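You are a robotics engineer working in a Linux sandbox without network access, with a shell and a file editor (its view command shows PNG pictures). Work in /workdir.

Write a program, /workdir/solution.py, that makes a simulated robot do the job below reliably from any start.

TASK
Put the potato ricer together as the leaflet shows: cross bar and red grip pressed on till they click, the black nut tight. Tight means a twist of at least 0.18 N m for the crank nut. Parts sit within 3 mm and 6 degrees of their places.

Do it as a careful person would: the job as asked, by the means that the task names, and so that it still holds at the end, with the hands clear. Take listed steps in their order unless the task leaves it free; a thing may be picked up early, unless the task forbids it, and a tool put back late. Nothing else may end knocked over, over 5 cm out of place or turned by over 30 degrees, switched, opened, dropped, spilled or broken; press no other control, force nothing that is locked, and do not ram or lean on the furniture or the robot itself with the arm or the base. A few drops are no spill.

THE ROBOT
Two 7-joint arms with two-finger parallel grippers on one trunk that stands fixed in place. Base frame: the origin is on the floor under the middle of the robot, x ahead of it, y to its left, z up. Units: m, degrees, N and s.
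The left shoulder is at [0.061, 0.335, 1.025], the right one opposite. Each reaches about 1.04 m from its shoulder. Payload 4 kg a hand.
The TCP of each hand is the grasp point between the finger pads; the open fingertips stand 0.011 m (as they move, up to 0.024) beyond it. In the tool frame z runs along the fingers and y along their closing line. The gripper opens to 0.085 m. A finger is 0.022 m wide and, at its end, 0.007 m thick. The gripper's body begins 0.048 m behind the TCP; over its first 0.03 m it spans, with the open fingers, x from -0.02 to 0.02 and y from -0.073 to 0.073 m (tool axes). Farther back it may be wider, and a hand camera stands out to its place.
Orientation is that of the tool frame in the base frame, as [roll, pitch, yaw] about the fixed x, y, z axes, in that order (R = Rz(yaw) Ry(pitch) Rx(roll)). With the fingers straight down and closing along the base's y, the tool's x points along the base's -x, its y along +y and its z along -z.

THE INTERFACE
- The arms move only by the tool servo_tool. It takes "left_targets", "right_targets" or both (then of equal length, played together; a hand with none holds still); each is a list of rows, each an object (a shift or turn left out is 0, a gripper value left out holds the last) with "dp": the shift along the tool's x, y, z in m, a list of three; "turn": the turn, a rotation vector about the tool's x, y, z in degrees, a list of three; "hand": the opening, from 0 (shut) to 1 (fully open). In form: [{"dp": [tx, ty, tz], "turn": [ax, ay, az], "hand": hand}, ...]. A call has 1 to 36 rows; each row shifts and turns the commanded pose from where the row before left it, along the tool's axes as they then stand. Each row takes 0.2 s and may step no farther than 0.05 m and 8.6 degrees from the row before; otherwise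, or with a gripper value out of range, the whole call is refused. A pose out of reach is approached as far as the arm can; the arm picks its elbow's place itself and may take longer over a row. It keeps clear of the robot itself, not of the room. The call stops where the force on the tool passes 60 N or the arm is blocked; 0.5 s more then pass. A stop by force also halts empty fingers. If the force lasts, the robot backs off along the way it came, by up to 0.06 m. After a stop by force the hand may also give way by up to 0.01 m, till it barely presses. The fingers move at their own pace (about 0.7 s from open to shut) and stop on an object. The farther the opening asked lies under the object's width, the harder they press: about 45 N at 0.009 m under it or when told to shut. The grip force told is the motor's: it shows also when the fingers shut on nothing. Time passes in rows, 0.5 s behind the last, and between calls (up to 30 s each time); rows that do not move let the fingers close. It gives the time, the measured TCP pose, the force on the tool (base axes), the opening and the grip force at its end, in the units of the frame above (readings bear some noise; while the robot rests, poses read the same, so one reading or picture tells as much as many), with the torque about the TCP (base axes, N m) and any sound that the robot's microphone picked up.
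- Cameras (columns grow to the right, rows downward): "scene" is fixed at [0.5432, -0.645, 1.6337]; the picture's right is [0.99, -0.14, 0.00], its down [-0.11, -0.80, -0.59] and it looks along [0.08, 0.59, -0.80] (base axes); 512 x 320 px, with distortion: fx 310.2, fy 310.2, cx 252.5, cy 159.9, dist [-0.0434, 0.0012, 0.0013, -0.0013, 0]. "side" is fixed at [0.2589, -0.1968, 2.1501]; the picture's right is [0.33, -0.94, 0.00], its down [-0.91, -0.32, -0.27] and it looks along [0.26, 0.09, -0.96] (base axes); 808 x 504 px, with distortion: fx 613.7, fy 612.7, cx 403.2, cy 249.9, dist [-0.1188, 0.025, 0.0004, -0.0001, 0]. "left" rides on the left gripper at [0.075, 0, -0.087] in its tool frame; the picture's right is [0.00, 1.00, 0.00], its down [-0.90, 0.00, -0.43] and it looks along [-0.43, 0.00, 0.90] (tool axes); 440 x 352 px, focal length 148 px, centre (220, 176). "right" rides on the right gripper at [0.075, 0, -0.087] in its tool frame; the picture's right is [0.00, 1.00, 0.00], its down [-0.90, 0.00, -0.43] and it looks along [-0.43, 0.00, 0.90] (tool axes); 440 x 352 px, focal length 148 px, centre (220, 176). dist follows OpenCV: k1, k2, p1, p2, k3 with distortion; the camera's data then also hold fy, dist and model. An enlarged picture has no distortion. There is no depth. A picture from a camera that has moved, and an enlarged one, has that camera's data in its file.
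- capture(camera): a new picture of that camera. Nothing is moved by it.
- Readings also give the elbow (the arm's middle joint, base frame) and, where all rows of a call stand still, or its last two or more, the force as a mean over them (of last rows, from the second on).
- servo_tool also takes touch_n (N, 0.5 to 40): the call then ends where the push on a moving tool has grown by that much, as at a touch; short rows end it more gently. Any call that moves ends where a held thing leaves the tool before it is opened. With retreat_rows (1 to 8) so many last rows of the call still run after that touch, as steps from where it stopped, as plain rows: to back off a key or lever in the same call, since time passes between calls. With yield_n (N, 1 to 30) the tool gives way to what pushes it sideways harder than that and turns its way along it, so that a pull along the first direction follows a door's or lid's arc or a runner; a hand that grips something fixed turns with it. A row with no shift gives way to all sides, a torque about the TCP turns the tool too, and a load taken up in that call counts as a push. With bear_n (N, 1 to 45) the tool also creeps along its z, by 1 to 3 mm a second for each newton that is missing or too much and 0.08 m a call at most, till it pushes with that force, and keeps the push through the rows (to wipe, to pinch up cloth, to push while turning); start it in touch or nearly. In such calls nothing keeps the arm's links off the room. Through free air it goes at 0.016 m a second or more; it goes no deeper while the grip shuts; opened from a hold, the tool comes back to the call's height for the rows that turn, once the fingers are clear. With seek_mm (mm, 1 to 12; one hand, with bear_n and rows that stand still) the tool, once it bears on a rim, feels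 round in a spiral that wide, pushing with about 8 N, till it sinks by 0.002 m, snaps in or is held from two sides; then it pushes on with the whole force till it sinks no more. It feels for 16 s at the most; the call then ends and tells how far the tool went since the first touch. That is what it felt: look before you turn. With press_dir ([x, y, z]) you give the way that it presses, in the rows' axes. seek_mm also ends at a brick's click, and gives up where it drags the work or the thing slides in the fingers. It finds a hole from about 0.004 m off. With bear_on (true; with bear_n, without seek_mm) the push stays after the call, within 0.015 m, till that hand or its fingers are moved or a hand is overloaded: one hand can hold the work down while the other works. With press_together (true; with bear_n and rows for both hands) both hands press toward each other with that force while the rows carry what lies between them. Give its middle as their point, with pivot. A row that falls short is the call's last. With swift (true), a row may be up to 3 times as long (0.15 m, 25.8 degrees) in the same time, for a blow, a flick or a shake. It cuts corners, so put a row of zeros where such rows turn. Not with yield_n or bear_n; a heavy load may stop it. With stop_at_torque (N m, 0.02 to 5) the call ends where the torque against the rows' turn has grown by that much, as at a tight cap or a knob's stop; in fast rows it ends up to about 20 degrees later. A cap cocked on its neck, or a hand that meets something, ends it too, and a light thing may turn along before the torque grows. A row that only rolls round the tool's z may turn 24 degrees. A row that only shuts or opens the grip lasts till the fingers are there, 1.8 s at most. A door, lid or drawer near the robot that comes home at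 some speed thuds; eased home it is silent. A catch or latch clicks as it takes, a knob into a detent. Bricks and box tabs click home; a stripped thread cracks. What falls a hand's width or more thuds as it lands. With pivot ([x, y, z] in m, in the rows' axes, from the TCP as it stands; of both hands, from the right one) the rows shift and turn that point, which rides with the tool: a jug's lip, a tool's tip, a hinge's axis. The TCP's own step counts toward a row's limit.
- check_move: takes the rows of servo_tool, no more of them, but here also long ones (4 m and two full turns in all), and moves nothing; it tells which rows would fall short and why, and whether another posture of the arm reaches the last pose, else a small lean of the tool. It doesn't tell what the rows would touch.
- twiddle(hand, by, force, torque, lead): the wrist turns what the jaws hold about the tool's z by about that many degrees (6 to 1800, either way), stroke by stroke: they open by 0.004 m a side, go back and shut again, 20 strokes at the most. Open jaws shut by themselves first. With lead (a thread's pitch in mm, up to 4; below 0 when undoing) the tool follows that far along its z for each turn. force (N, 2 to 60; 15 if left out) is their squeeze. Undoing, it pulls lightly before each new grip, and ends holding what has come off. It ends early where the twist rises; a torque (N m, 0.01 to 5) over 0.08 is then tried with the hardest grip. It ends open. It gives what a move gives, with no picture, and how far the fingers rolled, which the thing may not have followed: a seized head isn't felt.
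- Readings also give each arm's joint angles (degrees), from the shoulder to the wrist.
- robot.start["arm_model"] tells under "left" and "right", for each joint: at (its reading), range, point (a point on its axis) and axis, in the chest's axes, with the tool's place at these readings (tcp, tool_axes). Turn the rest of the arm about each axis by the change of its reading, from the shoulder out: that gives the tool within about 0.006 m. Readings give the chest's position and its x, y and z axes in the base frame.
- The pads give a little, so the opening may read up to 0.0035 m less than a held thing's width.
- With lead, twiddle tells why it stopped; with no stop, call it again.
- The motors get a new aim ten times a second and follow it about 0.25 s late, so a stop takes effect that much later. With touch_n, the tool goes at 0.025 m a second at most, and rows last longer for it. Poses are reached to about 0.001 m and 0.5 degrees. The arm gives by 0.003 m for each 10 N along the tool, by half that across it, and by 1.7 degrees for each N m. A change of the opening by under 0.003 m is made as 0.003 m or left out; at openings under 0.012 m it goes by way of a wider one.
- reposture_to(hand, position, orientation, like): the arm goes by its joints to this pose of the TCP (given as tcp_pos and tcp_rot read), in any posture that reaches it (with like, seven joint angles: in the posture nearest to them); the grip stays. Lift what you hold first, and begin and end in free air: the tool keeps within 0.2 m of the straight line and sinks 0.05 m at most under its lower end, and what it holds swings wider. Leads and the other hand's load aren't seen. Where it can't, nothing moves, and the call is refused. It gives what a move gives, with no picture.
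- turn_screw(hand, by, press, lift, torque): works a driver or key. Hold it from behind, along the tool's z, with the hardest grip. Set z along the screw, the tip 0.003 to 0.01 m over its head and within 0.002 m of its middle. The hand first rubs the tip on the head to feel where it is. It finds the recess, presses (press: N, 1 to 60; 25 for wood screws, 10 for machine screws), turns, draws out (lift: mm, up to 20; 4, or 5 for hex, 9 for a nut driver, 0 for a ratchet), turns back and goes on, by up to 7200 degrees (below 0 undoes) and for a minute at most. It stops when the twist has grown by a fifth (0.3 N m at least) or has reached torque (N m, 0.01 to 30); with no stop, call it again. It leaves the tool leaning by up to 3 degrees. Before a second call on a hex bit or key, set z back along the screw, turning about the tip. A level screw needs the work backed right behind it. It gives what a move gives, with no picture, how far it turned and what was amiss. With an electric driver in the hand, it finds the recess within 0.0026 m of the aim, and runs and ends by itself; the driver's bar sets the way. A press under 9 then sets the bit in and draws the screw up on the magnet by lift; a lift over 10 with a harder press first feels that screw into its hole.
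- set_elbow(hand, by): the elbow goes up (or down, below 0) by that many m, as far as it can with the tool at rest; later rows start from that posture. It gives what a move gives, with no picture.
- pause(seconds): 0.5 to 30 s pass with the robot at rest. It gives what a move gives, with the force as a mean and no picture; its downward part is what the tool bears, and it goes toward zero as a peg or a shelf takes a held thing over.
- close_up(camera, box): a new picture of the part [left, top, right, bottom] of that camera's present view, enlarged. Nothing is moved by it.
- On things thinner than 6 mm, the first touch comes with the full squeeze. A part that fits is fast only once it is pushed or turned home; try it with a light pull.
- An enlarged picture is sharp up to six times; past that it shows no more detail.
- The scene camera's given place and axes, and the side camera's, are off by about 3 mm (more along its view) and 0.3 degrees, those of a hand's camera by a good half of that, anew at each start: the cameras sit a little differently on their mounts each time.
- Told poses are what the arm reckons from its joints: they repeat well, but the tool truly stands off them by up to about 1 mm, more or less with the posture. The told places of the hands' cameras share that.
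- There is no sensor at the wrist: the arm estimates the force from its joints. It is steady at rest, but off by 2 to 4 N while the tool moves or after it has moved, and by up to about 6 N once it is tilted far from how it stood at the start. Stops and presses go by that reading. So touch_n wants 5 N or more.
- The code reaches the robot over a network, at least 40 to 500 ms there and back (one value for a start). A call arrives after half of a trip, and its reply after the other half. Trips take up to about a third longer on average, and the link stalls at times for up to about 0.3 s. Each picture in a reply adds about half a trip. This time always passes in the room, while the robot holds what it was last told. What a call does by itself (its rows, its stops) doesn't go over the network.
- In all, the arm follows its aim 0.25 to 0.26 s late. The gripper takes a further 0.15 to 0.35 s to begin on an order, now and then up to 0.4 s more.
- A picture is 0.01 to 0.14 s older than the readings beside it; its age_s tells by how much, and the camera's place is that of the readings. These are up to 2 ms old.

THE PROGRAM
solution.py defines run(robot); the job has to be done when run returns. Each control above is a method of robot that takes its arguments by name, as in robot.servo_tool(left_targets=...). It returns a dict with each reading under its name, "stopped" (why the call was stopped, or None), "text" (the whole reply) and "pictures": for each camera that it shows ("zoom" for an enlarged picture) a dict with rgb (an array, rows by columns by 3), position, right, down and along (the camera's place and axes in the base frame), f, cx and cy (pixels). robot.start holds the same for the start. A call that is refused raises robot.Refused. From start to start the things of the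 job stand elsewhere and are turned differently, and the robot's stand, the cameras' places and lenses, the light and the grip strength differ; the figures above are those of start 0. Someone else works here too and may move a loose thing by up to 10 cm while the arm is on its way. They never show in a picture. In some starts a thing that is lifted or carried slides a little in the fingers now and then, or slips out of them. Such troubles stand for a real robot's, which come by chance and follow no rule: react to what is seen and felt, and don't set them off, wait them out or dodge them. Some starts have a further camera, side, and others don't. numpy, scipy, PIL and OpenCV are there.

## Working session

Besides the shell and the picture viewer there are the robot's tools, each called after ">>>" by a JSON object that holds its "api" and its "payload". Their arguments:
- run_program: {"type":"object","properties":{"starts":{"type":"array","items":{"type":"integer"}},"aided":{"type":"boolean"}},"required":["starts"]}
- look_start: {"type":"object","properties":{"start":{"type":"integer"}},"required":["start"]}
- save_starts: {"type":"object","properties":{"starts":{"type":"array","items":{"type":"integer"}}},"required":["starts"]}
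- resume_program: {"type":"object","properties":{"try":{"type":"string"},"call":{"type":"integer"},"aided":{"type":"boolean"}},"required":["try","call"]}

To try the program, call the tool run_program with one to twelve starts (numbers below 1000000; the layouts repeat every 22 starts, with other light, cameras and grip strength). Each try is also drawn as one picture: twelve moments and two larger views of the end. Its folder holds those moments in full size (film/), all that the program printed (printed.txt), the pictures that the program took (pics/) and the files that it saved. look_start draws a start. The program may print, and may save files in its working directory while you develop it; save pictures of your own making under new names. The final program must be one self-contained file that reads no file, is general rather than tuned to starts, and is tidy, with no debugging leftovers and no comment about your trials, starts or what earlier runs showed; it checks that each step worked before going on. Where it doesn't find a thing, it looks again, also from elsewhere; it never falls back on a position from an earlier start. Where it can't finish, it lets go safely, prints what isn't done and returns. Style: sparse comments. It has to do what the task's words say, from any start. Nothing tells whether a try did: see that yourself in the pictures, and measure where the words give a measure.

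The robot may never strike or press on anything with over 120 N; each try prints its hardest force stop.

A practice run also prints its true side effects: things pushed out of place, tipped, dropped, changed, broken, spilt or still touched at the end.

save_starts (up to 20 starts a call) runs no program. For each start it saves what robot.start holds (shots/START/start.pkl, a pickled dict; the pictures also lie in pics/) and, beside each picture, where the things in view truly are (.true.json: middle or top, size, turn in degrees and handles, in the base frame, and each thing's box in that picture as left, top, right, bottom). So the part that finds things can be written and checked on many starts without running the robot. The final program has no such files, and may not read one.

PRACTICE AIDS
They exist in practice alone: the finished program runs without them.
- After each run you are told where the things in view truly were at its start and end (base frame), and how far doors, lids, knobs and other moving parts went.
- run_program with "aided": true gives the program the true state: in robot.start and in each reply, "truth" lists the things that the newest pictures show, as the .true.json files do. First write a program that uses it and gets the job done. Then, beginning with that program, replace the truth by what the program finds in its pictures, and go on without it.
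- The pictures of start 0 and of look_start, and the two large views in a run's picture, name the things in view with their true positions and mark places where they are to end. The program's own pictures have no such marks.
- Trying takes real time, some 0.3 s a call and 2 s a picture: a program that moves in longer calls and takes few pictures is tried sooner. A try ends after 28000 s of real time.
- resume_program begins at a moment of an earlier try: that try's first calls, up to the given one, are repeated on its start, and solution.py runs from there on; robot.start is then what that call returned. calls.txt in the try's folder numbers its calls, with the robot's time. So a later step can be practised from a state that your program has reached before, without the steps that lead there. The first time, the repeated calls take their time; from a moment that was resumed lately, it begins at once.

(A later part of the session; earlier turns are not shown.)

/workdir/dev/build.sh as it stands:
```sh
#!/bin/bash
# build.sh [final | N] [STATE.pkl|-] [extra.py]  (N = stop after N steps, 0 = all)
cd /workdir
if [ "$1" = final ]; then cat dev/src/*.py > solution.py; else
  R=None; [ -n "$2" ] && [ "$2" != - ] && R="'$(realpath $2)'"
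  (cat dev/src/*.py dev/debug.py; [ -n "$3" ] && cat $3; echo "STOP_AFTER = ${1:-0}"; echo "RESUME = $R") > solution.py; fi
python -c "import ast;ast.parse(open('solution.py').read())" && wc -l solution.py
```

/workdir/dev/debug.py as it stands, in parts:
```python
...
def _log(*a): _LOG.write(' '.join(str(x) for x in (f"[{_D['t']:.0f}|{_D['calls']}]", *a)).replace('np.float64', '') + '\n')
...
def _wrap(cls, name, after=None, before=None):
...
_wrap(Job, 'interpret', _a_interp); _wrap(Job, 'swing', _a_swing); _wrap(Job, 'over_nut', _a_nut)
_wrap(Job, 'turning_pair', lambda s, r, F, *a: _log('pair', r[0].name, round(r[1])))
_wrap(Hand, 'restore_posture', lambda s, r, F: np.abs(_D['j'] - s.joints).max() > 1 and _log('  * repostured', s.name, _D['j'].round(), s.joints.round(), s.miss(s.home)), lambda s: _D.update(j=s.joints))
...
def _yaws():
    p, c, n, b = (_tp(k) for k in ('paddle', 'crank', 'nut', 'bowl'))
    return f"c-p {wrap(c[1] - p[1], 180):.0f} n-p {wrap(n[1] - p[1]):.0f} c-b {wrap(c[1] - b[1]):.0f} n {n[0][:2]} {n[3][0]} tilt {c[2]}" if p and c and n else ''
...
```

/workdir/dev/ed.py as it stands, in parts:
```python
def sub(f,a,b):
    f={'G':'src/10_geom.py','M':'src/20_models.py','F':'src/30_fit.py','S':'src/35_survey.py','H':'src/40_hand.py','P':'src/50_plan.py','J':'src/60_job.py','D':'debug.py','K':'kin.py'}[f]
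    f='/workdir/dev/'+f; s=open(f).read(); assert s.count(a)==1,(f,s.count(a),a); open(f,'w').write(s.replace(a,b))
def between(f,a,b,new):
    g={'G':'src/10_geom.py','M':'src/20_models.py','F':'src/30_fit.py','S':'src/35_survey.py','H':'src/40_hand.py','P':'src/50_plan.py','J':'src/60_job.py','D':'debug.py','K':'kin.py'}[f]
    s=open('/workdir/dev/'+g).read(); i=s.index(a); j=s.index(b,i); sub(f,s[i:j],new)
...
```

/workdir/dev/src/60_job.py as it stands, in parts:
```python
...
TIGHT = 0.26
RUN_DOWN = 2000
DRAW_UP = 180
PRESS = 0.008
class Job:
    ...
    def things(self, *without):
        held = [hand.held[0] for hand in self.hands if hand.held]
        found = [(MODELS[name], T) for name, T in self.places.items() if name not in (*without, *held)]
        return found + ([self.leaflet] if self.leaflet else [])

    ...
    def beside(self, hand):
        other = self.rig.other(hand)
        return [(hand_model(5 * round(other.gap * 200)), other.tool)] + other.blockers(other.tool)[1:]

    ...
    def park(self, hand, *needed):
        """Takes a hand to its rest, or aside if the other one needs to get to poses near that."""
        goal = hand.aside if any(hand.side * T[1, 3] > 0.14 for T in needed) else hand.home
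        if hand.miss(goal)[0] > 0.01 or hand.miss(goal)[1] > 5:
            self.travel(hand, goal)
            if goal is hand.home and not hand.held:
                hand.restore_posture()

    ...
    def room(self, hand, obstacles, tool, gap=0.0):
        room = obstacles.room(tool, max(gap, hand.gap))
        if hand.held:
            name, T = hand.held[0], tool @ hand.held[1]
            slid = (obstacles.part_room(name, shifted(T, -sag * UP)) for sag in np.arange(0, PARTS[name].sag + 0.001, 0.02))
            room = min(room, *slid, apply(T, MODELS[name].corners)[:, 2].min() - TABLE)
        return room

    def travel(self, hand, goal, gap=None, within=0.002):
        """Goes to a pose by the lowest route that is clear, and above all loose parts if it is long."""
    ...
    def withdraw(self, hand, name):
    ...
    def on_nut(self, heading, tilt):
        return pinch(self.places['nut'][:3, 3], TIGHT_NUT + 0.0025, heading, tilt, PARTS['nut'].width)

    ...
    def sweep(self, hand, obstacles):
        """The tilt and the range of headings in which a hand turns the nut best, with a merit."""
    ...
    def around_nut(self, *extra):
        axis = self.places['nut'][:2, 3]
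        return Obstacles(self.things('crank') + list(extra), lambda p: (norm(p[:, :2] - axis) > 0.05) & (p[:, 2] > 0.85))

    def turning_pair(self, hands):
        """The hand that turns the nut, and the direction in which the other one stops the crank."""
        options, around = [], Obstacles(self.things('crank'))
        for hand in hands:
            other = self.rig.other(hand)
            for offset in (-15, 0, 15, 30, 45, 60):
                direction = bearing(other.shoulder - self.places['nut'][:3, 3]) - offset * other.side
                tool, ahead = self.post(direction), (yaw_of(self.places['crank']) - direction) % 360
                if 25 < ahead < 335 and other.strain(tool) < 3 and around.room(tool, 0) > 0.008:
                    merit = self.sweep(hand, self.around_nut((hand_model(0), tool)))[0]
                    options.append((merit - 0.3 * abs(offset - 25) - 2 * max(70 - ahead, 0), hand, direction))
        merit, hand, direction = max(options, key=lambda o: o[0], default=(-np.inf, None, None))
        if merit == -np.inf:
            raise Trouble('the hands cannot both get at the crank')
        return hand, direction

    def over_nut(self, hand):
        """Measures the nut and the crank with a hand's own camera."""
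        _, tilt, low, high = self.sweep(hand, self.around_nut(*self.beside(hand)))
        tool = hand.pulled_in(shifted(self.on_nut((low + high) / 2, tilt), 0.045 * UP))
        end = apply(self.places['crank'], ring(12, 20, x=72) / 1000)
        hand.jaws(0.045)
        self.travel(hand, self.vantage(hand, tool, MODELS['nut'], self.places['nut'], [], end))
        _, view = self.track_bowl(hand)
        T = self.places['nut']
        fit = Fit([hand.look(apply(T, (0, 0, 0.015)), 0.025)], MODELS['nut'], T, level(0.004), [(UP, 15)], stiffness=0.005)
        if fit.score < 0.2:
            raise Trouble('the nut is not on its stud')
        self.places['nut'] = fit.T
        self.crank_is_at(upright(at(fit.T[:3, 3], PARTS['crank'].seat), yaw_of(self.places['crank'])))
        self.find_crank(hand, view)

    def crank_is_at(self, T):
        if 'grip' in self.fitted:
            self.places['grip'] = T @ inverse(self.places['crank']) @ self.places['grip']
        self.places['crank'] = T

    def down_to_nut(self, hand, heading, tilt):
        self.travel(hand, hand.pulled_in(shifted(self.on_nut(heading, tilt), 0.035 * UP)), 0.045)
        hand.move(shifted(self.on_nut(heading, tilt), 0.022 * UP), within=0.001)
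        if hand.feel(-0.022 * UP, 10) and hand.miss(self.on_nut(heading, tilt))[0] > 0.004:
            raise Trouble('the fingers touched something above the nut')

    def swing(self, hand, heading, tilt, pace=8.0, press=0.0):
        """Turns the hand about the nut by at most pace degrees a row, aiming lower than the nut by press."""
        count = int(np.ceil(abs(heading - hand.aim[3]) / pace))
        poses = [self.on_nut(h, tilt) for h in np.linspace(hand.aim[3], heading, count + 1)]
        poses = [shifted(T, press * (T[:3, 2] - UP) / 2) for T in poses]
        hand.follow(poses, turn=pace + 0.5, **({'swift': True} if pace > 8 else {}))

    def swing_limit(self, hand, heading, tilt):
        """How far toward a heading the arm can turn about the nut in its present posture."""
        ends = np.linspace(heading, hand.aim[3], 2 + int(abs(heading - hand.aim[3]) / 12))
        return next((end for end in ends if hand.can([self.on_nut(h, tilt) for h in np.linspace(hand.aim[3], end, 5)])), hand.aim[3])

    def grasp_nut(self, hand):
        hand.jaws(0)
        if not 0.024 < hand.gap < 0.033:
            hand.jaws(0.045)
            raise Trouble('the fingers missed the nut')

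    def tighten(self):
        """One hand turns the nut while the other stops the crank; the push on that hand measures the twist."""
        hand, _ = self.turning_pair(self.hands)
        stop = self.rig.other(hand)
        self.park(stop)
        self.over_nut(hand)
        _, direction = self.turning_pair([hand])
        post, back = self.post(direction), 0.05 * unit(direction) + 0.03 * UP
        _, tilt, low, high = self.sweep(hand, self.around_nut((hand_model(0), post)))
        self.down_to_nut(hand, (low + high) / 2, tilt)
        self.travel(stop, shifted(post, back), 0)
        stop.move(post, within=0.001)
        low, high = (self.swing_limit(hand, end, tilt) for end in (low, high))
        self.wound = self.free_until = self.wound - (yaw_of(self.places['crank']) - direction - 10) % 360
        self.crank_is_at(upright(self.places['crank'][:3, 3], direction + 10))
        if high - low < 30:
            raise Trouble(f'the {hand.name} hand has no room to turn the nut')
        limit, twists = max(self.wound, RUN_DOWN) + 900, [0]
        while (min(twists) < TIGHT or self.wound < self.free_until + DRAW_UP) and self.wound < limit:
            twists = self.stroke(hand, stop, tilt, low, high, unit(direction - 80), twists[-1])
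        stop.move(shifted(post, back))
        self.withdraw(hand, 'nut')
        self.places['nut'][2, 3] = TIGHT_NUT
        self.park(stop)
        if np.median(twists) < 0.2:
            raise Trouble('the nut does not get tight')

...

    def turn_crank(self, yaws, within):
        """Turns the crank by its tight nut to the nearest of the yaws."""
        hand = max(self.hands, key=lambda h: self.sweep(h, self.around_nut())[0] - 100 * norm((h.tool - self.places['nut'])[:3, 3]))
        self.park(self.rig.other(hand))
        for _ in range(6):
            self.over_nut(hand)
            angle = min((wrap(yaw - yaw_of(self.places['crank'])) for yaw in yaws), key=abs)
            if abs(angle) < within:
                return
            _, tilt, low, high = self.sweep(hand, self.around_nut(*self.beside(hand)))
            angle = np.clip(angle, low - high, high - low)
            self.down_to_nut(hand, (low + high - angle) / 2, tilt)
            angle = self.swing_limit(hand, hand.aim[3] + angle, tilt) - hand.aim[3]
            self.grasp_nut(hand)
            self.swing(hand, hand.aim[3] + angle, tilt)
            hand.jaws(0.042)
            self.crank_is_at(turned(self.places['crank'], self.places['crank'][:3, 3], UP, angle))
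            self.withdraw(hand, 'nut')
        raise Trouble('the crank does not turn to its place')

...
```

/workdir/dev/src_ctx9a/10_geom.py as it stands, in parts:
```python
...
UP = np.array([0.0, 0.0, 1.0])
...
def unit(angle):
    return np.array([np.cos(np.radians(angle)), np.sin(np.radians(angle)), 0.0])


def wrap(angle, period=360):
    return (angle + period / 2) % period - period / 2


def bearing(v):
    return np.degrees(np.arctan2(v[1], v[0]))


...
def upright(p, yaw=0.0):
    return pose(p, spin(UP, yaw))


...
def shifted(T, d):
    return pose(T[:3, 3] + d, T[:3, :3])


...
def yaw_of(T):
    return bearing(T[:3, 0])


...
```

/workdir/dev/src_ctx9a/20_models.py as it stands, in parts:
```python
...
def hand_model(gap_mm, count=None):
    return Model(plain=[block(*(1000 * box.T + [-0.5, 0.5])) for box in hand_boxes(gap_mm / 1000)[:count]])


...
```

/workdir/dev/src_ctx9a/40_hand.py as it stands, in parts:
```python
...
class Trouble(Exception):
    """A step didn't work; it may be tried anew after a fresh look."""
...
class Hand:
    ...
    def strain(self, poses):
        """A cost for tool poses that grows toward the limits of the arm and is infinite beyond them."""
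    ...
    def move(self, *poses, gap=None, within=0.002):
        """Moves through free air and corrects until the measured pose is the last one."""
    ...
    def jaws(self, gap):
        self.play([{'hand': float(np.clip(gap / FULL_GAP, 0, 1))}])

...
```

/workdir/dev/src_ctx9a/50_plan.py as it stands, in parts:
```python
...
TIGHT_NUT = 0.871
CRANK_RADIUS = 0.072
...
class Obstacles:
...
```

```bash
cd /workdir/dev; cp -r src src_ctx9b; cat > e_tmp.py <<'E'
from ed import *
sub(J,'RUN_DOWN = 2000','RUN_DOWN = 2250')
between(J,'    def turning_pair(self, hands):','    def over_nut(self, hand):','''    def posts(self, hand):
        """The directions in which the other hand can stop the crank while this one turns the nut, with a merit."""
        other, around, found = self.rig.other(hand), Obstacles(self.things('crank')), []
        for offset in (-15, 0, 15, 30, 45, 60):
            direction = bearing(other.shoulder - self.places['nut'][:3, 3]) - offset * other.side
            tool = self.post(direction)
            if other.strain(tool) < 3 and around.room(tool, 0) > 0.008:
                merit = self.sweep(hand, self.around_nut((hand_model(0), tool)))[0]
                found.append((merit - 0.3 * abs(offset - 25), direction))
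        return [post for post in found if post[0] > -np.inf]

''')
between(J,'    def tighten(self):','    def turn_crank(self, yaws, within):','''    def settle_over_nut(self, hand, things):
        """Lowers the open fingers around the nut and gives the tilt and the ends of the hand's strokes."""
        _, tilt, low, high = self.sweep(hand, self.around_nut(*things))
        self.down_to_nut(hand, (low + high) / 2, tilt)
        low, high = (self.swing_limit(hand, end, tilt) for end in (low, high))
        if high - low < 30:
            raise Trouble(f'the {hand.name} hand has no room to turn the nut')
        return tilt, low, high

    def wind_back(self, hand, heading, tilt):
        self.swing(hand, heading, tilt, 23)
        hand.move(self.on_nut(heading, tilt), within=0.001)

    def run_down(self, hand):
        """Turns the nut until it takes the crank along. Pressing brakes the paddle, so the crank gets clamped square on it."""
        self.over_nut(hand)
        tilt, low, high = self.settle_over_nut(hand, self.beside(hand))
        self.wound = min(self.wound, RUN_DOWN - 90)
        while self.wound < RUN_DOWN:
            step = min(high - low, max(RUN_DOWN - self.wound, 30))
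            self.wind_back(hand, high, tilt)
            self.grasp_nut(hand)
            self.swing(hand, high - step, tilt, 16 if tilt else 23, PRESS)
            self.swing(hand, hand.aim[3], tilt)
            hand.jaws(0.042)
            self.wound += step
        self.withdraw(hand, 'nut')
        self.places['nut'][2, 3] = TIGHT_NUT

    def tighten(self):
        """One hand turns the nut while the other stops the crank; the push on that hand measures the twist."""
        hand = max(self.hands, key=lambda h: max(self.posts(h), default=(-np.inf,)))
        stop = self.rig.other(hand)
        self.park(stop)
        self.run_down(hand)
        self.over_nut(hand)
        yaw = yaw_of(self.places['crank'])
        _, direction = max((post for post in self.posts(hand) if abs(wrap(yaw - post[1])) > 25), default=(0, None))
        if direction is None:
            raise Trouble('the hands cannot both get at the crank')
        post, back = self.post(direction), 0.05 * unit(direction) + 0.03 * UP
        tilt, low, high = self.settle_over_nut(hand, [(hand_model(0), post)])
        self.travel(stop, shifted(post, back), 0)
        stop.move(post, within=0.001)
        self.wound = self.free_until = RUN_DOWN - (yaw - direction - 10) % 360
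        self.crank_is_at(upright(self.places['crank'][:3, 3], direction + 10))
        twists = [0]
        while (min(twists) < TIGHT or self.wound < self.free_until + DRAW_UP) and self.wound < RUN_DOWN + 900:
            twists = self.stroke(hand, stop, tilt, low, high, unit(direction - 80), twists[-1])
        stop.move(shifted(post, back))
        self.withdraw(hand, 'nut')
        self.park(stop)
        if np.median(twists) < 0.2:
            raise Trouble('the nut does not get tight')

    def stroke(self, hand, stop, tilt, low, high, tangent, twist):
        """Turns the nut through the sweep, or until the twist is high, and gives the twists on the way.

        The nut may drag as it seats, so only a stroke that is hard from its start shows it tight.
        """
        self.wind_back(hand, high, tilt)
        free, twists, press = stop.force, [], PRESS * (twist < 0.2)
        self.grasp_nut(hand)
        while hand.aim[3] > low + 5 and max(twists, default=0) < TIGHT + 0.07:
            step = min(max(RUN_DOWN - self.wound, 30) if twist < 0.12 else 20, hand.aim[3] - low)
            self.swing(hand, hand.aim[3] - step, tilt, 8 if step <= 30 else 16 if tilt else 23, press)
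            self.wound, twist = self.wound + step, (stop.force - free) @ tangent * CRANK_RADIUS
            twists.append(twist)
            if twist < 0.12 and self.wound - step < max(self.free_until + 1, RUN_DOWN):
                self.free_until = self.wound
        if press:
            self.swing(hand, hand.aim[3], tilt)
        hand.jaws(0.042)
        return twists

''')
sub(D,"_wrap(Job, 'turning_pair', lambda s, r, F, *a: _log('pair', r[0].name, round(r[1])))","_wrap(Job, 'settle_over_nut', lambda s, r, F, hand, things: _log('settle', hand.name, np.round(r), _yaws(), 'post', round(bearing(things[0][1][:3, 3] - s.places['nut'][:3, 3])))); _wrap(Job, 'wind_back', lambda s, r, F, *a: s.wound < RUN_DOWN and _log('  back', round(s.wound), _yaws()))")
E
cat ed.py; python e_tmp.py; sed -n '/def posts/,/def over_nut/p;/def grasp_nut/,/def settle/p' src/60_job.py; (timeout 280 python kin.py 0 1 2 3 4 5 6 7 8 9 10 > k1.txt &  timeout 280 python kin.py 11 12 13 14 15 16 17 18 19 20 21 > k2.txt; wait); cat k1.txt k2.txt | sed 's/|di.*|nu/|nu/' | cut -c1-160
```

```text
def sub(f,a,b):
    f={'G':'src/10_geom.py','M':'src/20_models.py','F':'src/30_fit.py','S':'src/35_survey.py','H':'src/40_hand.py','P':'src/50_plan.py','J':'src/60_job.py','D':'debug.py','K':'kin.py'}[f]
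    f='/workdir/dev/'+f; s=open(f).read(); assert s.count(a)==1,(f,s.count(a),a); open(f,'w').write(s.replace(a,b))
def between(f,a,b,new):
    g={'G':'src/10_geom.py','M':'src/20_models.py','F':'src/30_fit.py','S':'src/35_survey.py','H':'src/40_hand.py','P':'src/50_plan.py','J':'src/60_job.py','D':'debug.py','K':'kin.py'}[f]
    s=open('/workdir/dev/'+g).read(); i=s.index(a); j=s.index(b,i); sub(f,s[i:j],new)
G,M,F,S,H,P,J,D,K='GMFSHPJDK'
    def posts(self, hand):
        """The directions in which the other hand can stop the crank while this one turns the nut, with a merit."""
        other, around, found = self.rig.other(hand), Obstacles(self.things('crank')), []
        for offset in (-15, 0, 15, 30, 45, 60):
            direction = bearing(other.shoulder - self.places['nut'][:3, 3]) - offset * other.side
            tool = self.post(direction)
            if other.strain(tool) < 3 and around.room(tool, 0) > 0.008:
                merit = self.sweep(hand, self.around_nut((hand_model(0), tool)))[0]
                found.append((merit - 0.3 * abs(offset - 25), direction))
        return [post for post in found if post[0] > -np.inf]

    def over_nut(self, hand):
    def grasp_nut(self, hand):
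        hand.jaws(0)
        if not 0.024 < hand.gap < 0.033:
            hand.jaws(0.045)
            raise Trouble('the fingers missed the nut')

    def settle_over_nut(self, hand, things):
 0 |nu r10:0 [r0 200] |gr l40:17 l-20:7 l10:0 Pl-30/10:0.1 |bo || room 14 disc L0.730 t481 cpu8
 1 |nu r20:0 [l0 210] |gr l40:8 l20:0 Pl-30/10:0.6 |bo || room 14 disc L0.710 t434 cpu4
 2 |nu r-0:0 [r7 260] |gr l-0:14 l-20:7 l10:0 Pl-45/10:0.0 |bo || room 14 grip L0.723 t450 cpu6
 3 |nu r10:0 [l0 200] |gr l20:14 l40:7 l10:0 Pl-30/10:0.2 |bo || room 14 disc L0.732 t452 cpu6
 4 |nu r10:0 [r0 180] |gr r65:26 r-20:7 r-0:0 Pr30/-0:0.1 |bo || room 3 grip L0.731 t470 cpu10
 5 |nu r40:4 [r7 240] |gr l-30:8 r-0:0 Pr30/-0:0.0 |bo || room 15 disc L0.720 t436 cpu4
 6 |nu l10:0 [r7 200] |gr l30:16 r-20:7 l-0:0 Pl-30/-0:0.0 |bo || room 6 grip L0.725 t493 cpu8
 7 |nu r30:1 [l0 210] |gr l-0:12 l-20:7 l-0:0 Pl-30/-0:0.0 |bo || room 12 nut L0.692 t455 cpu6
 8 |nu r20:0 [r7 140] |gr l30:14 l-20:7 r10:0 Pr30/10:0.0 |bo || room 13 crank L0.736 t525 cpu5
 9 |nu r20:0 [l0 210] |gr l40:7 l-0:0 Pl-30/-0:0.0 |bo || room 14 paddle L0.699 t435 cpu4
10 |nu r20:0 [l0 210] |gr l30:16 r-20:7 l-0:0 Pl-30/-0:0.0 |bo || room 14 disc L0.714 t468 cpu6
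11 |nu r20:0 [l21 140] |gr l10:13 l-20:8 r20:0 Pr30/10:1.5 |bo || room 14 disc L0.724 t513 cpu6
12 |nu r10:0 [r0 210] |gr l10:12 l-20:7 l-0:0 Pl-30/-0:0.0 |bo || room 14 disc L0.724 t447 cpu5
13 |nu l10:0 [l0 200] |gr l20:13 l-20:7 l-0:0 Pl-30/-0:0.0 |bo || room 14 disc L0.722 t459 cpu5
14 |nu r20:0 [l0 200] |gr l40:8 l20:0 Pl-30/20:0.0 |bo || room 14 paddle L0.713 t438 cpu4
15 |nu r10:0 [r0 210] |gr l-20:8 l10:0 Pl-30/10:0.0 |bo || room 14 disc L0.716 t428 cpu4
16 |nu l45:9 l10:0 [r0 210] |gr l-20:9 l10:0 Pl-45/-0:0.0 |bo || room 13 nut L0.709 t484 cpu8
17 |nu l10:0 [l0 200] |gr l-20:7 l20:0 Pl-30/20:0.0 |bo || room 11 bar L0.711 t432 cpu4
18 |nu r20:0 [l7 160] |gr l-20:8 l20:0 Pl-30/20:0.1 |bo || room 14 disc L0.728 t493 cpu4
19 |nu r20:0 [l14 160] |gr l40:8 r20:0 Pr30/20:0.0 |bo || room 14 disc L0.728 t495 cpu4
20 |nu r10:0 [r0 210] |gr l10:12 l-20:7 l-0:0 Pl-30/-0:0.2 |bo || room 14 disc L0.725 t465 cpu6
21 |nu r10:0 [r0 210] |gr l40:8 r-0:0 Pr30/-0:0.0 |bo || room 11 crank L0.698 t441 cpu4
```

```bash
cd /workdir/dev; cat > e_tmp.py <<'E'
from ed import *
between(J,'    def settle_over_nut(self, hand, things):','    def wind_back(','''    def settle_over_nut(self, hand, things):
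        """Lowers the open fingers around the nut and gives the tilt and the ends of the hand's sweep."""
        _, tilt, *ends = self.sweep(hand, self.around_nut(*things))
        self.down_to_nut(hand, np.mean(ends), tilt)
        return tilt, ends

    def stroke_ends(self, hand, tilt, ends):
        low, high = (self.swing_limit(hand, end, tilt) for end in ends)
        if high - low < 30:
            raise Trouble(f'the {hand.name} hand has no room to turn the nut')
        return low, high

''')
sub(J,'''        tilt, low, high = self.settle_over_nut(hand, self.beside(hand))
''','''        tilt, ends = self.settle_over_nut(hand, self.beside(hand))
        low, high = self.stroke_ends(hand, tilt, ends)
''')
sub(J,'''        tilt, low, high = self.settle_over_nut(hand, [(hand_model(0), post)])
        self.travel(stop, shifted(post, back), 0)
        stop.move(post, within=0.001)
''','''        tilt, ends = self.settle_over_nut(hand, [(hand_model(0), post)])
        self.travel(stop, shifted(post, back), 0)
        stop.move(post, within=0.001)
        low, high = self.stroke_ends(hand, tilt, ends)
''')
sub(D,"np.round(r), _yaws(), 'post'","r, _yaws(), 'post'")
E
python e_tmp.py; python kin.py 8 | cut -c1-220; cd ..; dev/build.sh 0
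```

```text
 8 |di r10:0 |pa r10:0 |sp r20:0 |ba l30:1 Pr81/10:2.1 |cr l30:2 |nu r20:0 [r7 140] |gr l30:14 l-20:7 r10:0 Pr30/10:0.0 |bo || room 13 crank L0.736 t525 cpu5
2175 solution.py
```

>>> {"api": "run_program", "payload": {"starts": [250,220,222,233], "aided": true}}

```text
start 250: the program ran to its end; ended at 1082 s after 747 calls; force stops 0; side effects: none; picture: runs/064_start250/film.png
truly, at the start (base frame, m): ricer bowl middle [0.679, -0.089, 0.792], turned -9.0 degrees; sieve disc middle [0.754, -0.498, 0.751], turned 102.0 degrees; pressing paddle middle [0.753, -0.287, 0.794], turned 8.0 degrees; coil spring middle [0.644, -0.291, 0.76], turned 54.0 degrees; crank arm middle [0.748, 0.295, 0.754], turned 99.0 degrees; cross bar middle [0.616, 0.177, 0.752], turned -14.0 degrees; crank nut middle [0.672, -0.392, 0.749], turned -176.0 degrees; crank grip middle [0.839, 0.122, 0.753], turned 130.0 degrees
truly, at the end (base frame, m): ricer bowl middle [0.674, -0.085, 0.792], turned -10.0 degrees; sieve disc middle [0.724, -0.086, 0.781], turned 139.0 degrees; pressing paddle middle [0.725, -0.086, 0.828], turned 170.0 degrees; coil spring middle [0.725, -0.087, 0.822], turned -105.0 degrees; crank arm middle [0.759, -0.092, 0.872], turned -11.0 degrees; cross bar middle [0.725, -0.086, 0.845], turned -10.0 degrees; crank nut middle [0.726, -0.086, 0.88], turned -147.0 degrees; crank grip middle [0.794, -0.099, 0.883], turned -158.0 degrees
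[33] Trying again: the sieve disc slipped out of the right hand.
[58] Trying again: the sieve disc slipped out of the right hand.
[335] Trying again: the crank arm does not go on.
[368] Trying again: the crank arm slipped out of the left hand.
[436] Trying again: the crank arm does not go on.
[875] Trying again: the red grip slipped out of the left hand.
[923] Trying again: the red grip slipped out of the left hand.
[1078] The potato ricer is put together.
[1082] c-p -1 n-p 43 c-b -1 n [ 0.726 -0.086] 0.87 tilt 1 clicks 2 twist 0.36 cpu 90

start 220: the program ran to its end; ended at 636 s after 488 calls; force stops 0; side effects: none; picture: runs/064_start220/film.png
truly, at the start (base frame, m): ricer bowl middle [0.708, -0.015, 0.792], turned -110.0 degrees; sieve disc middle [0.586, -0.351, 0.751], turned -89.0 degrees; pressing paddle middle [0.76, -0.286, 0.794], turned -72.0 degrees; coil spring middle [0.763, -0.391, 0.76], turned 9.0 degrees; crank arm middle [0.67, 0.269, 0.754], turned 75.0 degrees; cross bar middle [0.66, 0.058, 0.752], turned -92.0 degrees; crank nut middle [0.527, -0.137, 0.749], turned 153.0 degrees; crank grip middle [0.884, 0.233, 0.753], turned 33.0 degrees
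truly, at the end (base frame, m): ricer bowl middle [0.706, -0.017, 0.792], turned -111.0 degrees; sieve disc middle [0.697, -0.065, 0.781], turned -73.0 degrees; pressing paddle middle [0.696, -0.066, 0.827], turned -109.0 degrees; coil spring middle [0.696, -0.067, 0.822], turned -38.0 degrees; crank arm middle [0.684, -0.099, 0.872], turned -110.0 degrees; cross bar middle [0.696, -0.067, 0.845], turned 69.0 degrees; crank nut middle [0.695, -0.067, 0.88], turned -91.0 degrees; crank grip middle [0.672, -0.133, 0.883], turned -16.0 degrees
[632] The potato ricer is put together.
[636] c-p -1 n-p 18 c-b 1 n [ 0.695 -0.067] 0.87 tilt 1 clicks 2 twist 0.35 cpu 54

start 222: the program ran to its end; ended at 699 s after 466 calls; force stops 0; side effects: none; picture: runs/064_start222/film.png
truly, at the start (base frame, m): ricer bowl middle [0.644, -0.028, 0.792], turned -95.0 degrees; sieve disc middle [0.572, -0.27, 0.751], turned -80.0 degrees; pressing paddle middle [0.761, -0.343, 0.794], turned 1.0 degrees; coil spring middle [0.521, -0.392, 0.76], turned -176.0 degrees; crank arm middle [0.752, 0.244, 0.754], turned 89.0 degrees; cross bar middle [0.815, 0.063, 0.752], turned 104.0 degrees; crank nut middle [0.681, -0.525, 0.749], turned 154.0 degrees; crank grip middle [0.648, 0.179, 0.753], turned -172.0 degrees
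truly, at the end (base frame, m): ricer bowl middle [0.643, -0.028, 0.792], turned -95.0 degrees; sieve disc middle [0.647, -0.078, 0.781], turned -50.0 degrees; pressing paddle middle [0.647, -0.079, 0.827], turned 85.0 degrees; coil spring middle [0.647, -0.079, 0.822], turned -27.0 degrees; crank arm middle [0.644, -0.113, 0.872], turned -95.0 degrees; cross bar middle [0.647, -0.079, 0.845], turned 85.0 degrees; crank nut middle [0.647, -0.08, 0.88], turned 176.0 degrees; crank grip middle [0.64, -0.149, 0.883], turned -91.0 degrees
[695] The potato ricer is put together.
[699] c-p 0 n-p 91 c-b 0 n [ 0.647 -0.08 ] 0.87 tilt 1 clicks 2 twist 0.33 cpu 47

start 233: the program ran to its end; ended at 679 s after 439 calls; force stops 0; side effects: none; picture: runs/064_start233/film.png
truly, at the start (base frame, m): ricer bowl middle [0.688, 0.155, 0.792], turned -84.0 degrees; sieve disc middle [0.675, -0.126, 0.751], turned -27.0 degrees; pressing paddle middle [0.768, -0.312, 0.794], turned -43.0 degrees; coil spring middle [0.548, -0.123, 0.76], turned 135.0 degrees; crank arm middle [0.531, 0.219, 0.754], turned 96.0 degrees; cross bar middle [0.626, 0.484, 0.752], turned 77.0 degrees; crank nut middle [0.539, -0.171, 0.749], turned -167.0 degrees; crank grip middle [0.809, 0.382, 0.753], turned 177.0 degrees
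truly, at the end (base frame, m): ricer bowl middle [0.688, 0.155, 0.792], turned -84.0 degrees; sieve disc middle [0.701, 0.107, 0.781], turned 2.0 degrees; pressing paddle middle [0.701, 0.107, 0.827], turned 96.0 degrees; coil spring middle [0.701, 0.106, 0.822], turned -95.0 degrees; crank arm middle [0.704, 0.072, 0.872], turned -84.0 degrees; cross bar middle [0.701, 0.106, 0.845], turned -84.0 degrees; crank nut middle [0.701, 0.106, 0.88], turned -173.0 degrees; crank grip middle [0.708, 0.036, 0.883], turned -47.0 degrees
[674] The potato ricer is put together.
[679] c-p 0 n-p 91 c-b 0 n [0.701 0.106] 0.87 tilt 1 clicks 2 twist 0.4 cpu 45
```

```bash
cd /workdir; python dev/an.py 064; sed -n '/STEP 6/,/STEP 7/p' runs/064_start250/log.txt | cut -c1-190
```

```text
== 064_start220
[232|199] ident right crank [0.26, 0.24] NO
   nut:  2446 [0.47]   2466 [0.35] 
== 064_start222
[0|1] cannot left [0.51 0.35 1.08] [ 0. 22.  0.]
[197|147] * stopped in row 1 left hand: the held thing left the tool; the commanded pose is now the measured one
[252|177] seek h-0.4
   nut:  2420 [0.41]   2440 [0.33] 
== 064_start233
[52|34] seek h-0.7
[108|71] seek h-0.1
   nut:  2420 [0.16 0.16 0.18 0.21 0.22 0.26 0.33]   2440 [0.4] 
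== 064_start250
[31|24] * stopped in row 1 right hand: the held thing left the tool; the commanded pose is now the measured one
[33|25] !! Trying again: the sieve disc slipped out of the right hand. 
[56|42] * stopped in row 8 right hand: the held thing left the tool; the commanded pose is now the measured one
[58|43] !! Trying again: the sieve disc slipped out of the right hand. 
[107|67] seek h-2.3
[274|194] * stopped in row 1 right hand: the held thing left the tool; the commanded pose is now the measured one
[335|247] !! Trying again: the crank arm does not go on. 
[366|272] * stopped in row 1 left hand: the held thing left the tool; the commanded pose is now the measured one
[368|273] !! Trying again: the crank arm slipped out of the left hand. 
[436|334] !! Trying again: the crank arm does not go on. 
[492|374] seek h-4.2
[873|600] * stopped in row 10 left hand: the held thing left the tool; the commanded pose is now the measured one
[875|601] !! Trying again: the red grip slipped out of the left hand. 
[921|637] * stopped in row 10 left hand: the held thing left the tool; the commanded pose is now the measured one
[923|638] !! Trying again: the red grip slipped out of the left hand. 
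[931|646] cannot right [0.5494 0.1061 0.774 ] [150. -43.   0.]
[947|655] held grip 0.60 gain 0.42 gap 0.0273 d [0.7 0.1 1.1] rot 3.6 | nominal err [-0.8 -0.3  1. ] yaw 86.5 tilt 83.0/85 z [0.732, 0.774]
[993|681] * repostured left [ -65.   33.  -98.   99. -133.  -69.  140.] [ -8.   4.  -5. 100.  -1.  53.   4.] 0.00029999999999996696, 0.273771734019173
   nut:  2430 [0.23 0.27 0.41]   2470 [0.3  0.36] 
[539|414] STEP 6 None
[542|417]   bowl moved 0.5 score 0.45 err [-1.6 -1.1] yaw -0.2 tilt 0.0/0 z [0.74, 0.844]
[542|418]   crank 0.42 0.47 ends [(0.42), (0.42), (0.19), (0.17)] err [-0.4 -0.   3. ] yaw 0.8 tilt 0.0/5 z [0.852, 0.888]
[542|418]   nut right 0.31 err [-0.9 -0.5  0. ] yaw 163.6 tilt 0.0/0 z [0.877, 0.895] crank 165.8 err [-0.4 -0.   3. ] yaw 0.8 tilt 0.0/5 z [0.852, 0.888]
[550|422] settle right (14, [(-59.37681898866573), (100.62318101133427)]) c-p 0 n-p -135 c-b 175 n [ 0.725 -0.085] 0.877 tilt 5 post 116
[554|426]   back 0 c-p 0 n-p -135 c-b 175 n [ 0.725 -0.085] 0.877 tilt 5
[566|432]   back 160 c-p 0 n-p 67 c-b 173 n [ 0.725 -0.085] 0.876 tilt 5
[582|441]   back 320 c-p 0 n-p -90 c-b 171 n [ 0.725 -0.085] 0.876 tilt 5
[596|448]   back 480 c-p 0 n-p 112 c-b 169 n [ 0.725 -0.085] 0.875 tilt 5
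[608|454]   back 640 c-p 0 n-p -44 c-b 166 n [ 0.725 -0.085] 0.875 tilt 5
[621|460]   back 800 c-p 0 n-p 157 c-b 164 n [ 0.725 -0.085] 0.874 tilt 5
[634|466]   back 960 c-p 0 n-p 3 c-b 160 n [ 0.725 -0.085] 0.874 tilt 5
[648|473]   back 1120 c-p 0 n-p -155 c-b 158 n [ 0.725 -0.085] 0.873 tilt 5
[662|479]   back 1280 c-p 0 n-p 48 c-b 156 n [ 0.725 -0.086] 0.873 tilt 5
[674|485]   back 1440 c-p 0 n-p -106 c-b 151 n [ 0.725 -0.085] 0.873 tilt 5
[688|491]   back 1600 c-p 0 n-p 98 c-b 145 n [ 0.725 -0.085] 0.872 tilt 5
[702|498]   back 1760 c-p 0 n-p -55 c-b 139 n [ 0.725 -0.085] 0.872 tilt 5
[716|504]   back 1920 c-p -1 n-p 152 c-b 131 n [ 0.725 -0.085] 0.871 tilt 3
[731|510]   back 2080 c-p -2 n-p -3 c-b 126 n [ 0.725 -0.086] 0.871 tilt 1
[743|516]   back 2240 c-p -2 n-p -124 c-b 87 n [ 0.725 -0.085] 0.871 tilt 0
[754|524]   bowl moved 0.7 score 0.53 err [-1.1 -0.5] yaw -0.2 tilt 0.0/0 z [0.74, 0.844]
[754|525]   crank 0.33 0.43 ends [(0.33), (0.18), (0.17), (0.16)] err [-1.6 -1.   0. ] yaw 1.4 tilt 0.0/0 z [0.858, 0.887]
[754|525]   nut right 0.36 err [-1.4 -0.4  0. ] yaw -107.0 tilt 0.0/0 z [0.871, 0.889] crank 53.4 err [-1.6 -1.   0. ] yaw 1.4 tilt 0.0/0 z [0.858, 0.887]
[761|529] settle right (14, [(-59.358499226690256), (100.64150077330974)]) c-p -2 n-p -128 c-b 62 n [ 0.725 -0.085] 0.871 tilt 0 post 118
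[772|537]   back 1964 c-p -2 n-p -128 c-b 62 n [ 0.725 -0.085] 0.871 tilt 0
[780|541]   stroke wound 2124 [-0.02] post after [-0.3  0.  -0.2] [-1.  -2.   9.9] c-p -2 n-p -129 c-b -97 n [ 0.725 -0.086] 0.871 tilt 0
[785|543]   back 2124 c-p -2 n-p -129 c-b -97 n [ 0.725 -0.086] 0.871 tilt 0
[792|546]    swing w2250 -55 t14 twist 0.07 [0.3 1.3 1.7] tq -0.05 f [-0.9  0.5  8.6] c-p -2 n-p -160 c-b 140 n [ 0.725 -0.085] 0.87 tilt 0
[793|547]    swing w2280 -55 t14 twist 0.11 [0.4 2.  1.4] tq 0.01 f [0.4 1.1 0.5] c-p -2 n-p -161 c-b 141 n [ 0.724 -0.085] 0.87 tilt 0
[794|548]   stroke wound 2280 [-0.    0.07] post after [-0.2  0.3  0.6] [-0.9  0.5  8.6] c-p -2 n-p -160 c-b 142 n [ 0.725 -0.085] 0.871 tilt 0
[804|553]    swing w2280 71 t14 twist 0.26 [4.5 0.1 0.6] tq 0.21 f [-3.8 -2.6  9.1] c-p -2 n-p 172 c-b 140 n [ 0.725 -0.085] 0.87 tilt 0
[806|554]    swing w2310 51 t14 twist 0.25 [ 4.2  0.2 -2.1] tq 0.26 f [-3.3 -1.7  9.7] c-p -2 n-p 152 c-b 140 n [ 0.725 -0.085] 0.87 tilt 1
[807|555]    swing w2330 31 t14 twist 0.27 [ 4.7  0.  -2.6] tq 0.16 f [-4.5 -2.1  8.8] c-p -1 n-p 134 c-b 140 n [ 0.725 -0.085] 0.87 tilt 0
[809|556]    swing w2350 11 t14 twist 0.35 [ 5.2  1.2 -1.7] tq 0.16 f [-5.4 -1.6  7.4] c-p -2 n-p 114 c-b 139 n [ 0.725 -0.085] 0.87 tilt 0
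[811|557]    swing w2370 11 t14 twist 0.29 [ 4.1  1.3 -0.9] tq 0.1 f [-1.   1.2  0.1] c-p -2 n-p 114 c-b 139 n [ 0.724 -0.086] 0.87 tilt 0
[812|558]   stroke wound 2370 [0.26 0.25 0.27 0.35] post after [ 1.3 -0.9 -0.7] [-5.4 -1.6  7.4] c-p -2 n-p 114 c-b 143 n [ 0.725 -0.085] 0.871 tilt 0
[821|563]    swing w2370 81 t14 twist 0.24 [ 3.   1.4 -0.3] tq 0.41 f [-3.  -0.5  1. ] c-p -1 n-p 102 c-b 136 n [ 0.724 -0.086] 0.87 tilt 0
[822|564]    swing w2390 61 t14 twist 0.27 [3.3 1.9 0. ] tq 0.33 f [-3.8 -1.   0.4] c-p -1 n-p 84 c-b 135 n [ 0.724 -0.086] 0.87 tilt 0
[824|565]    swing w2410 41 t14 twist 0.41 [ 4.9  2.9 -0.1] tq 0.42 f [-5.4 -1.6  0.7] c-p -1 n-p 65 c-b 134 n [ 0.724 -0.086] 0.87 tilt 0
[825|566]   stroke wound 2430 [0.23 0.27 0.41] post after [-0.4 -0.2 -0.7]  c-p -1 n-p 64 c-b 143 n [ 0.725 -0.085] 0.87 tilt 0
[832|571]    swing w2430 81 t14 twist 0.29 [2.  4.3 1. ] tq 0.33 f [-1.4  1.6  0.7] c-p -1 n-p 62 c-b 135 n [ 0.722 -0.086] 0.871 tilt 1
[834|572]    swing w2450 61 t14 twist 0.36 [ 4.2  2.8 -0.4] tq 0.45 f [-2.8  1.   1.7] c-p -2 n-p 43 c-b 134 n [ 0.723 -0.086] 0.871 tilt 1
[835|573]   stroke wound 2470 [0.3  0.36] post after [1.1 1.3 0.8]  c-p -1 n-p 43 c-b 143 n [ 0.725 -0.085] 0.87 tilt 0
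[842|577] STEP 7 None
```

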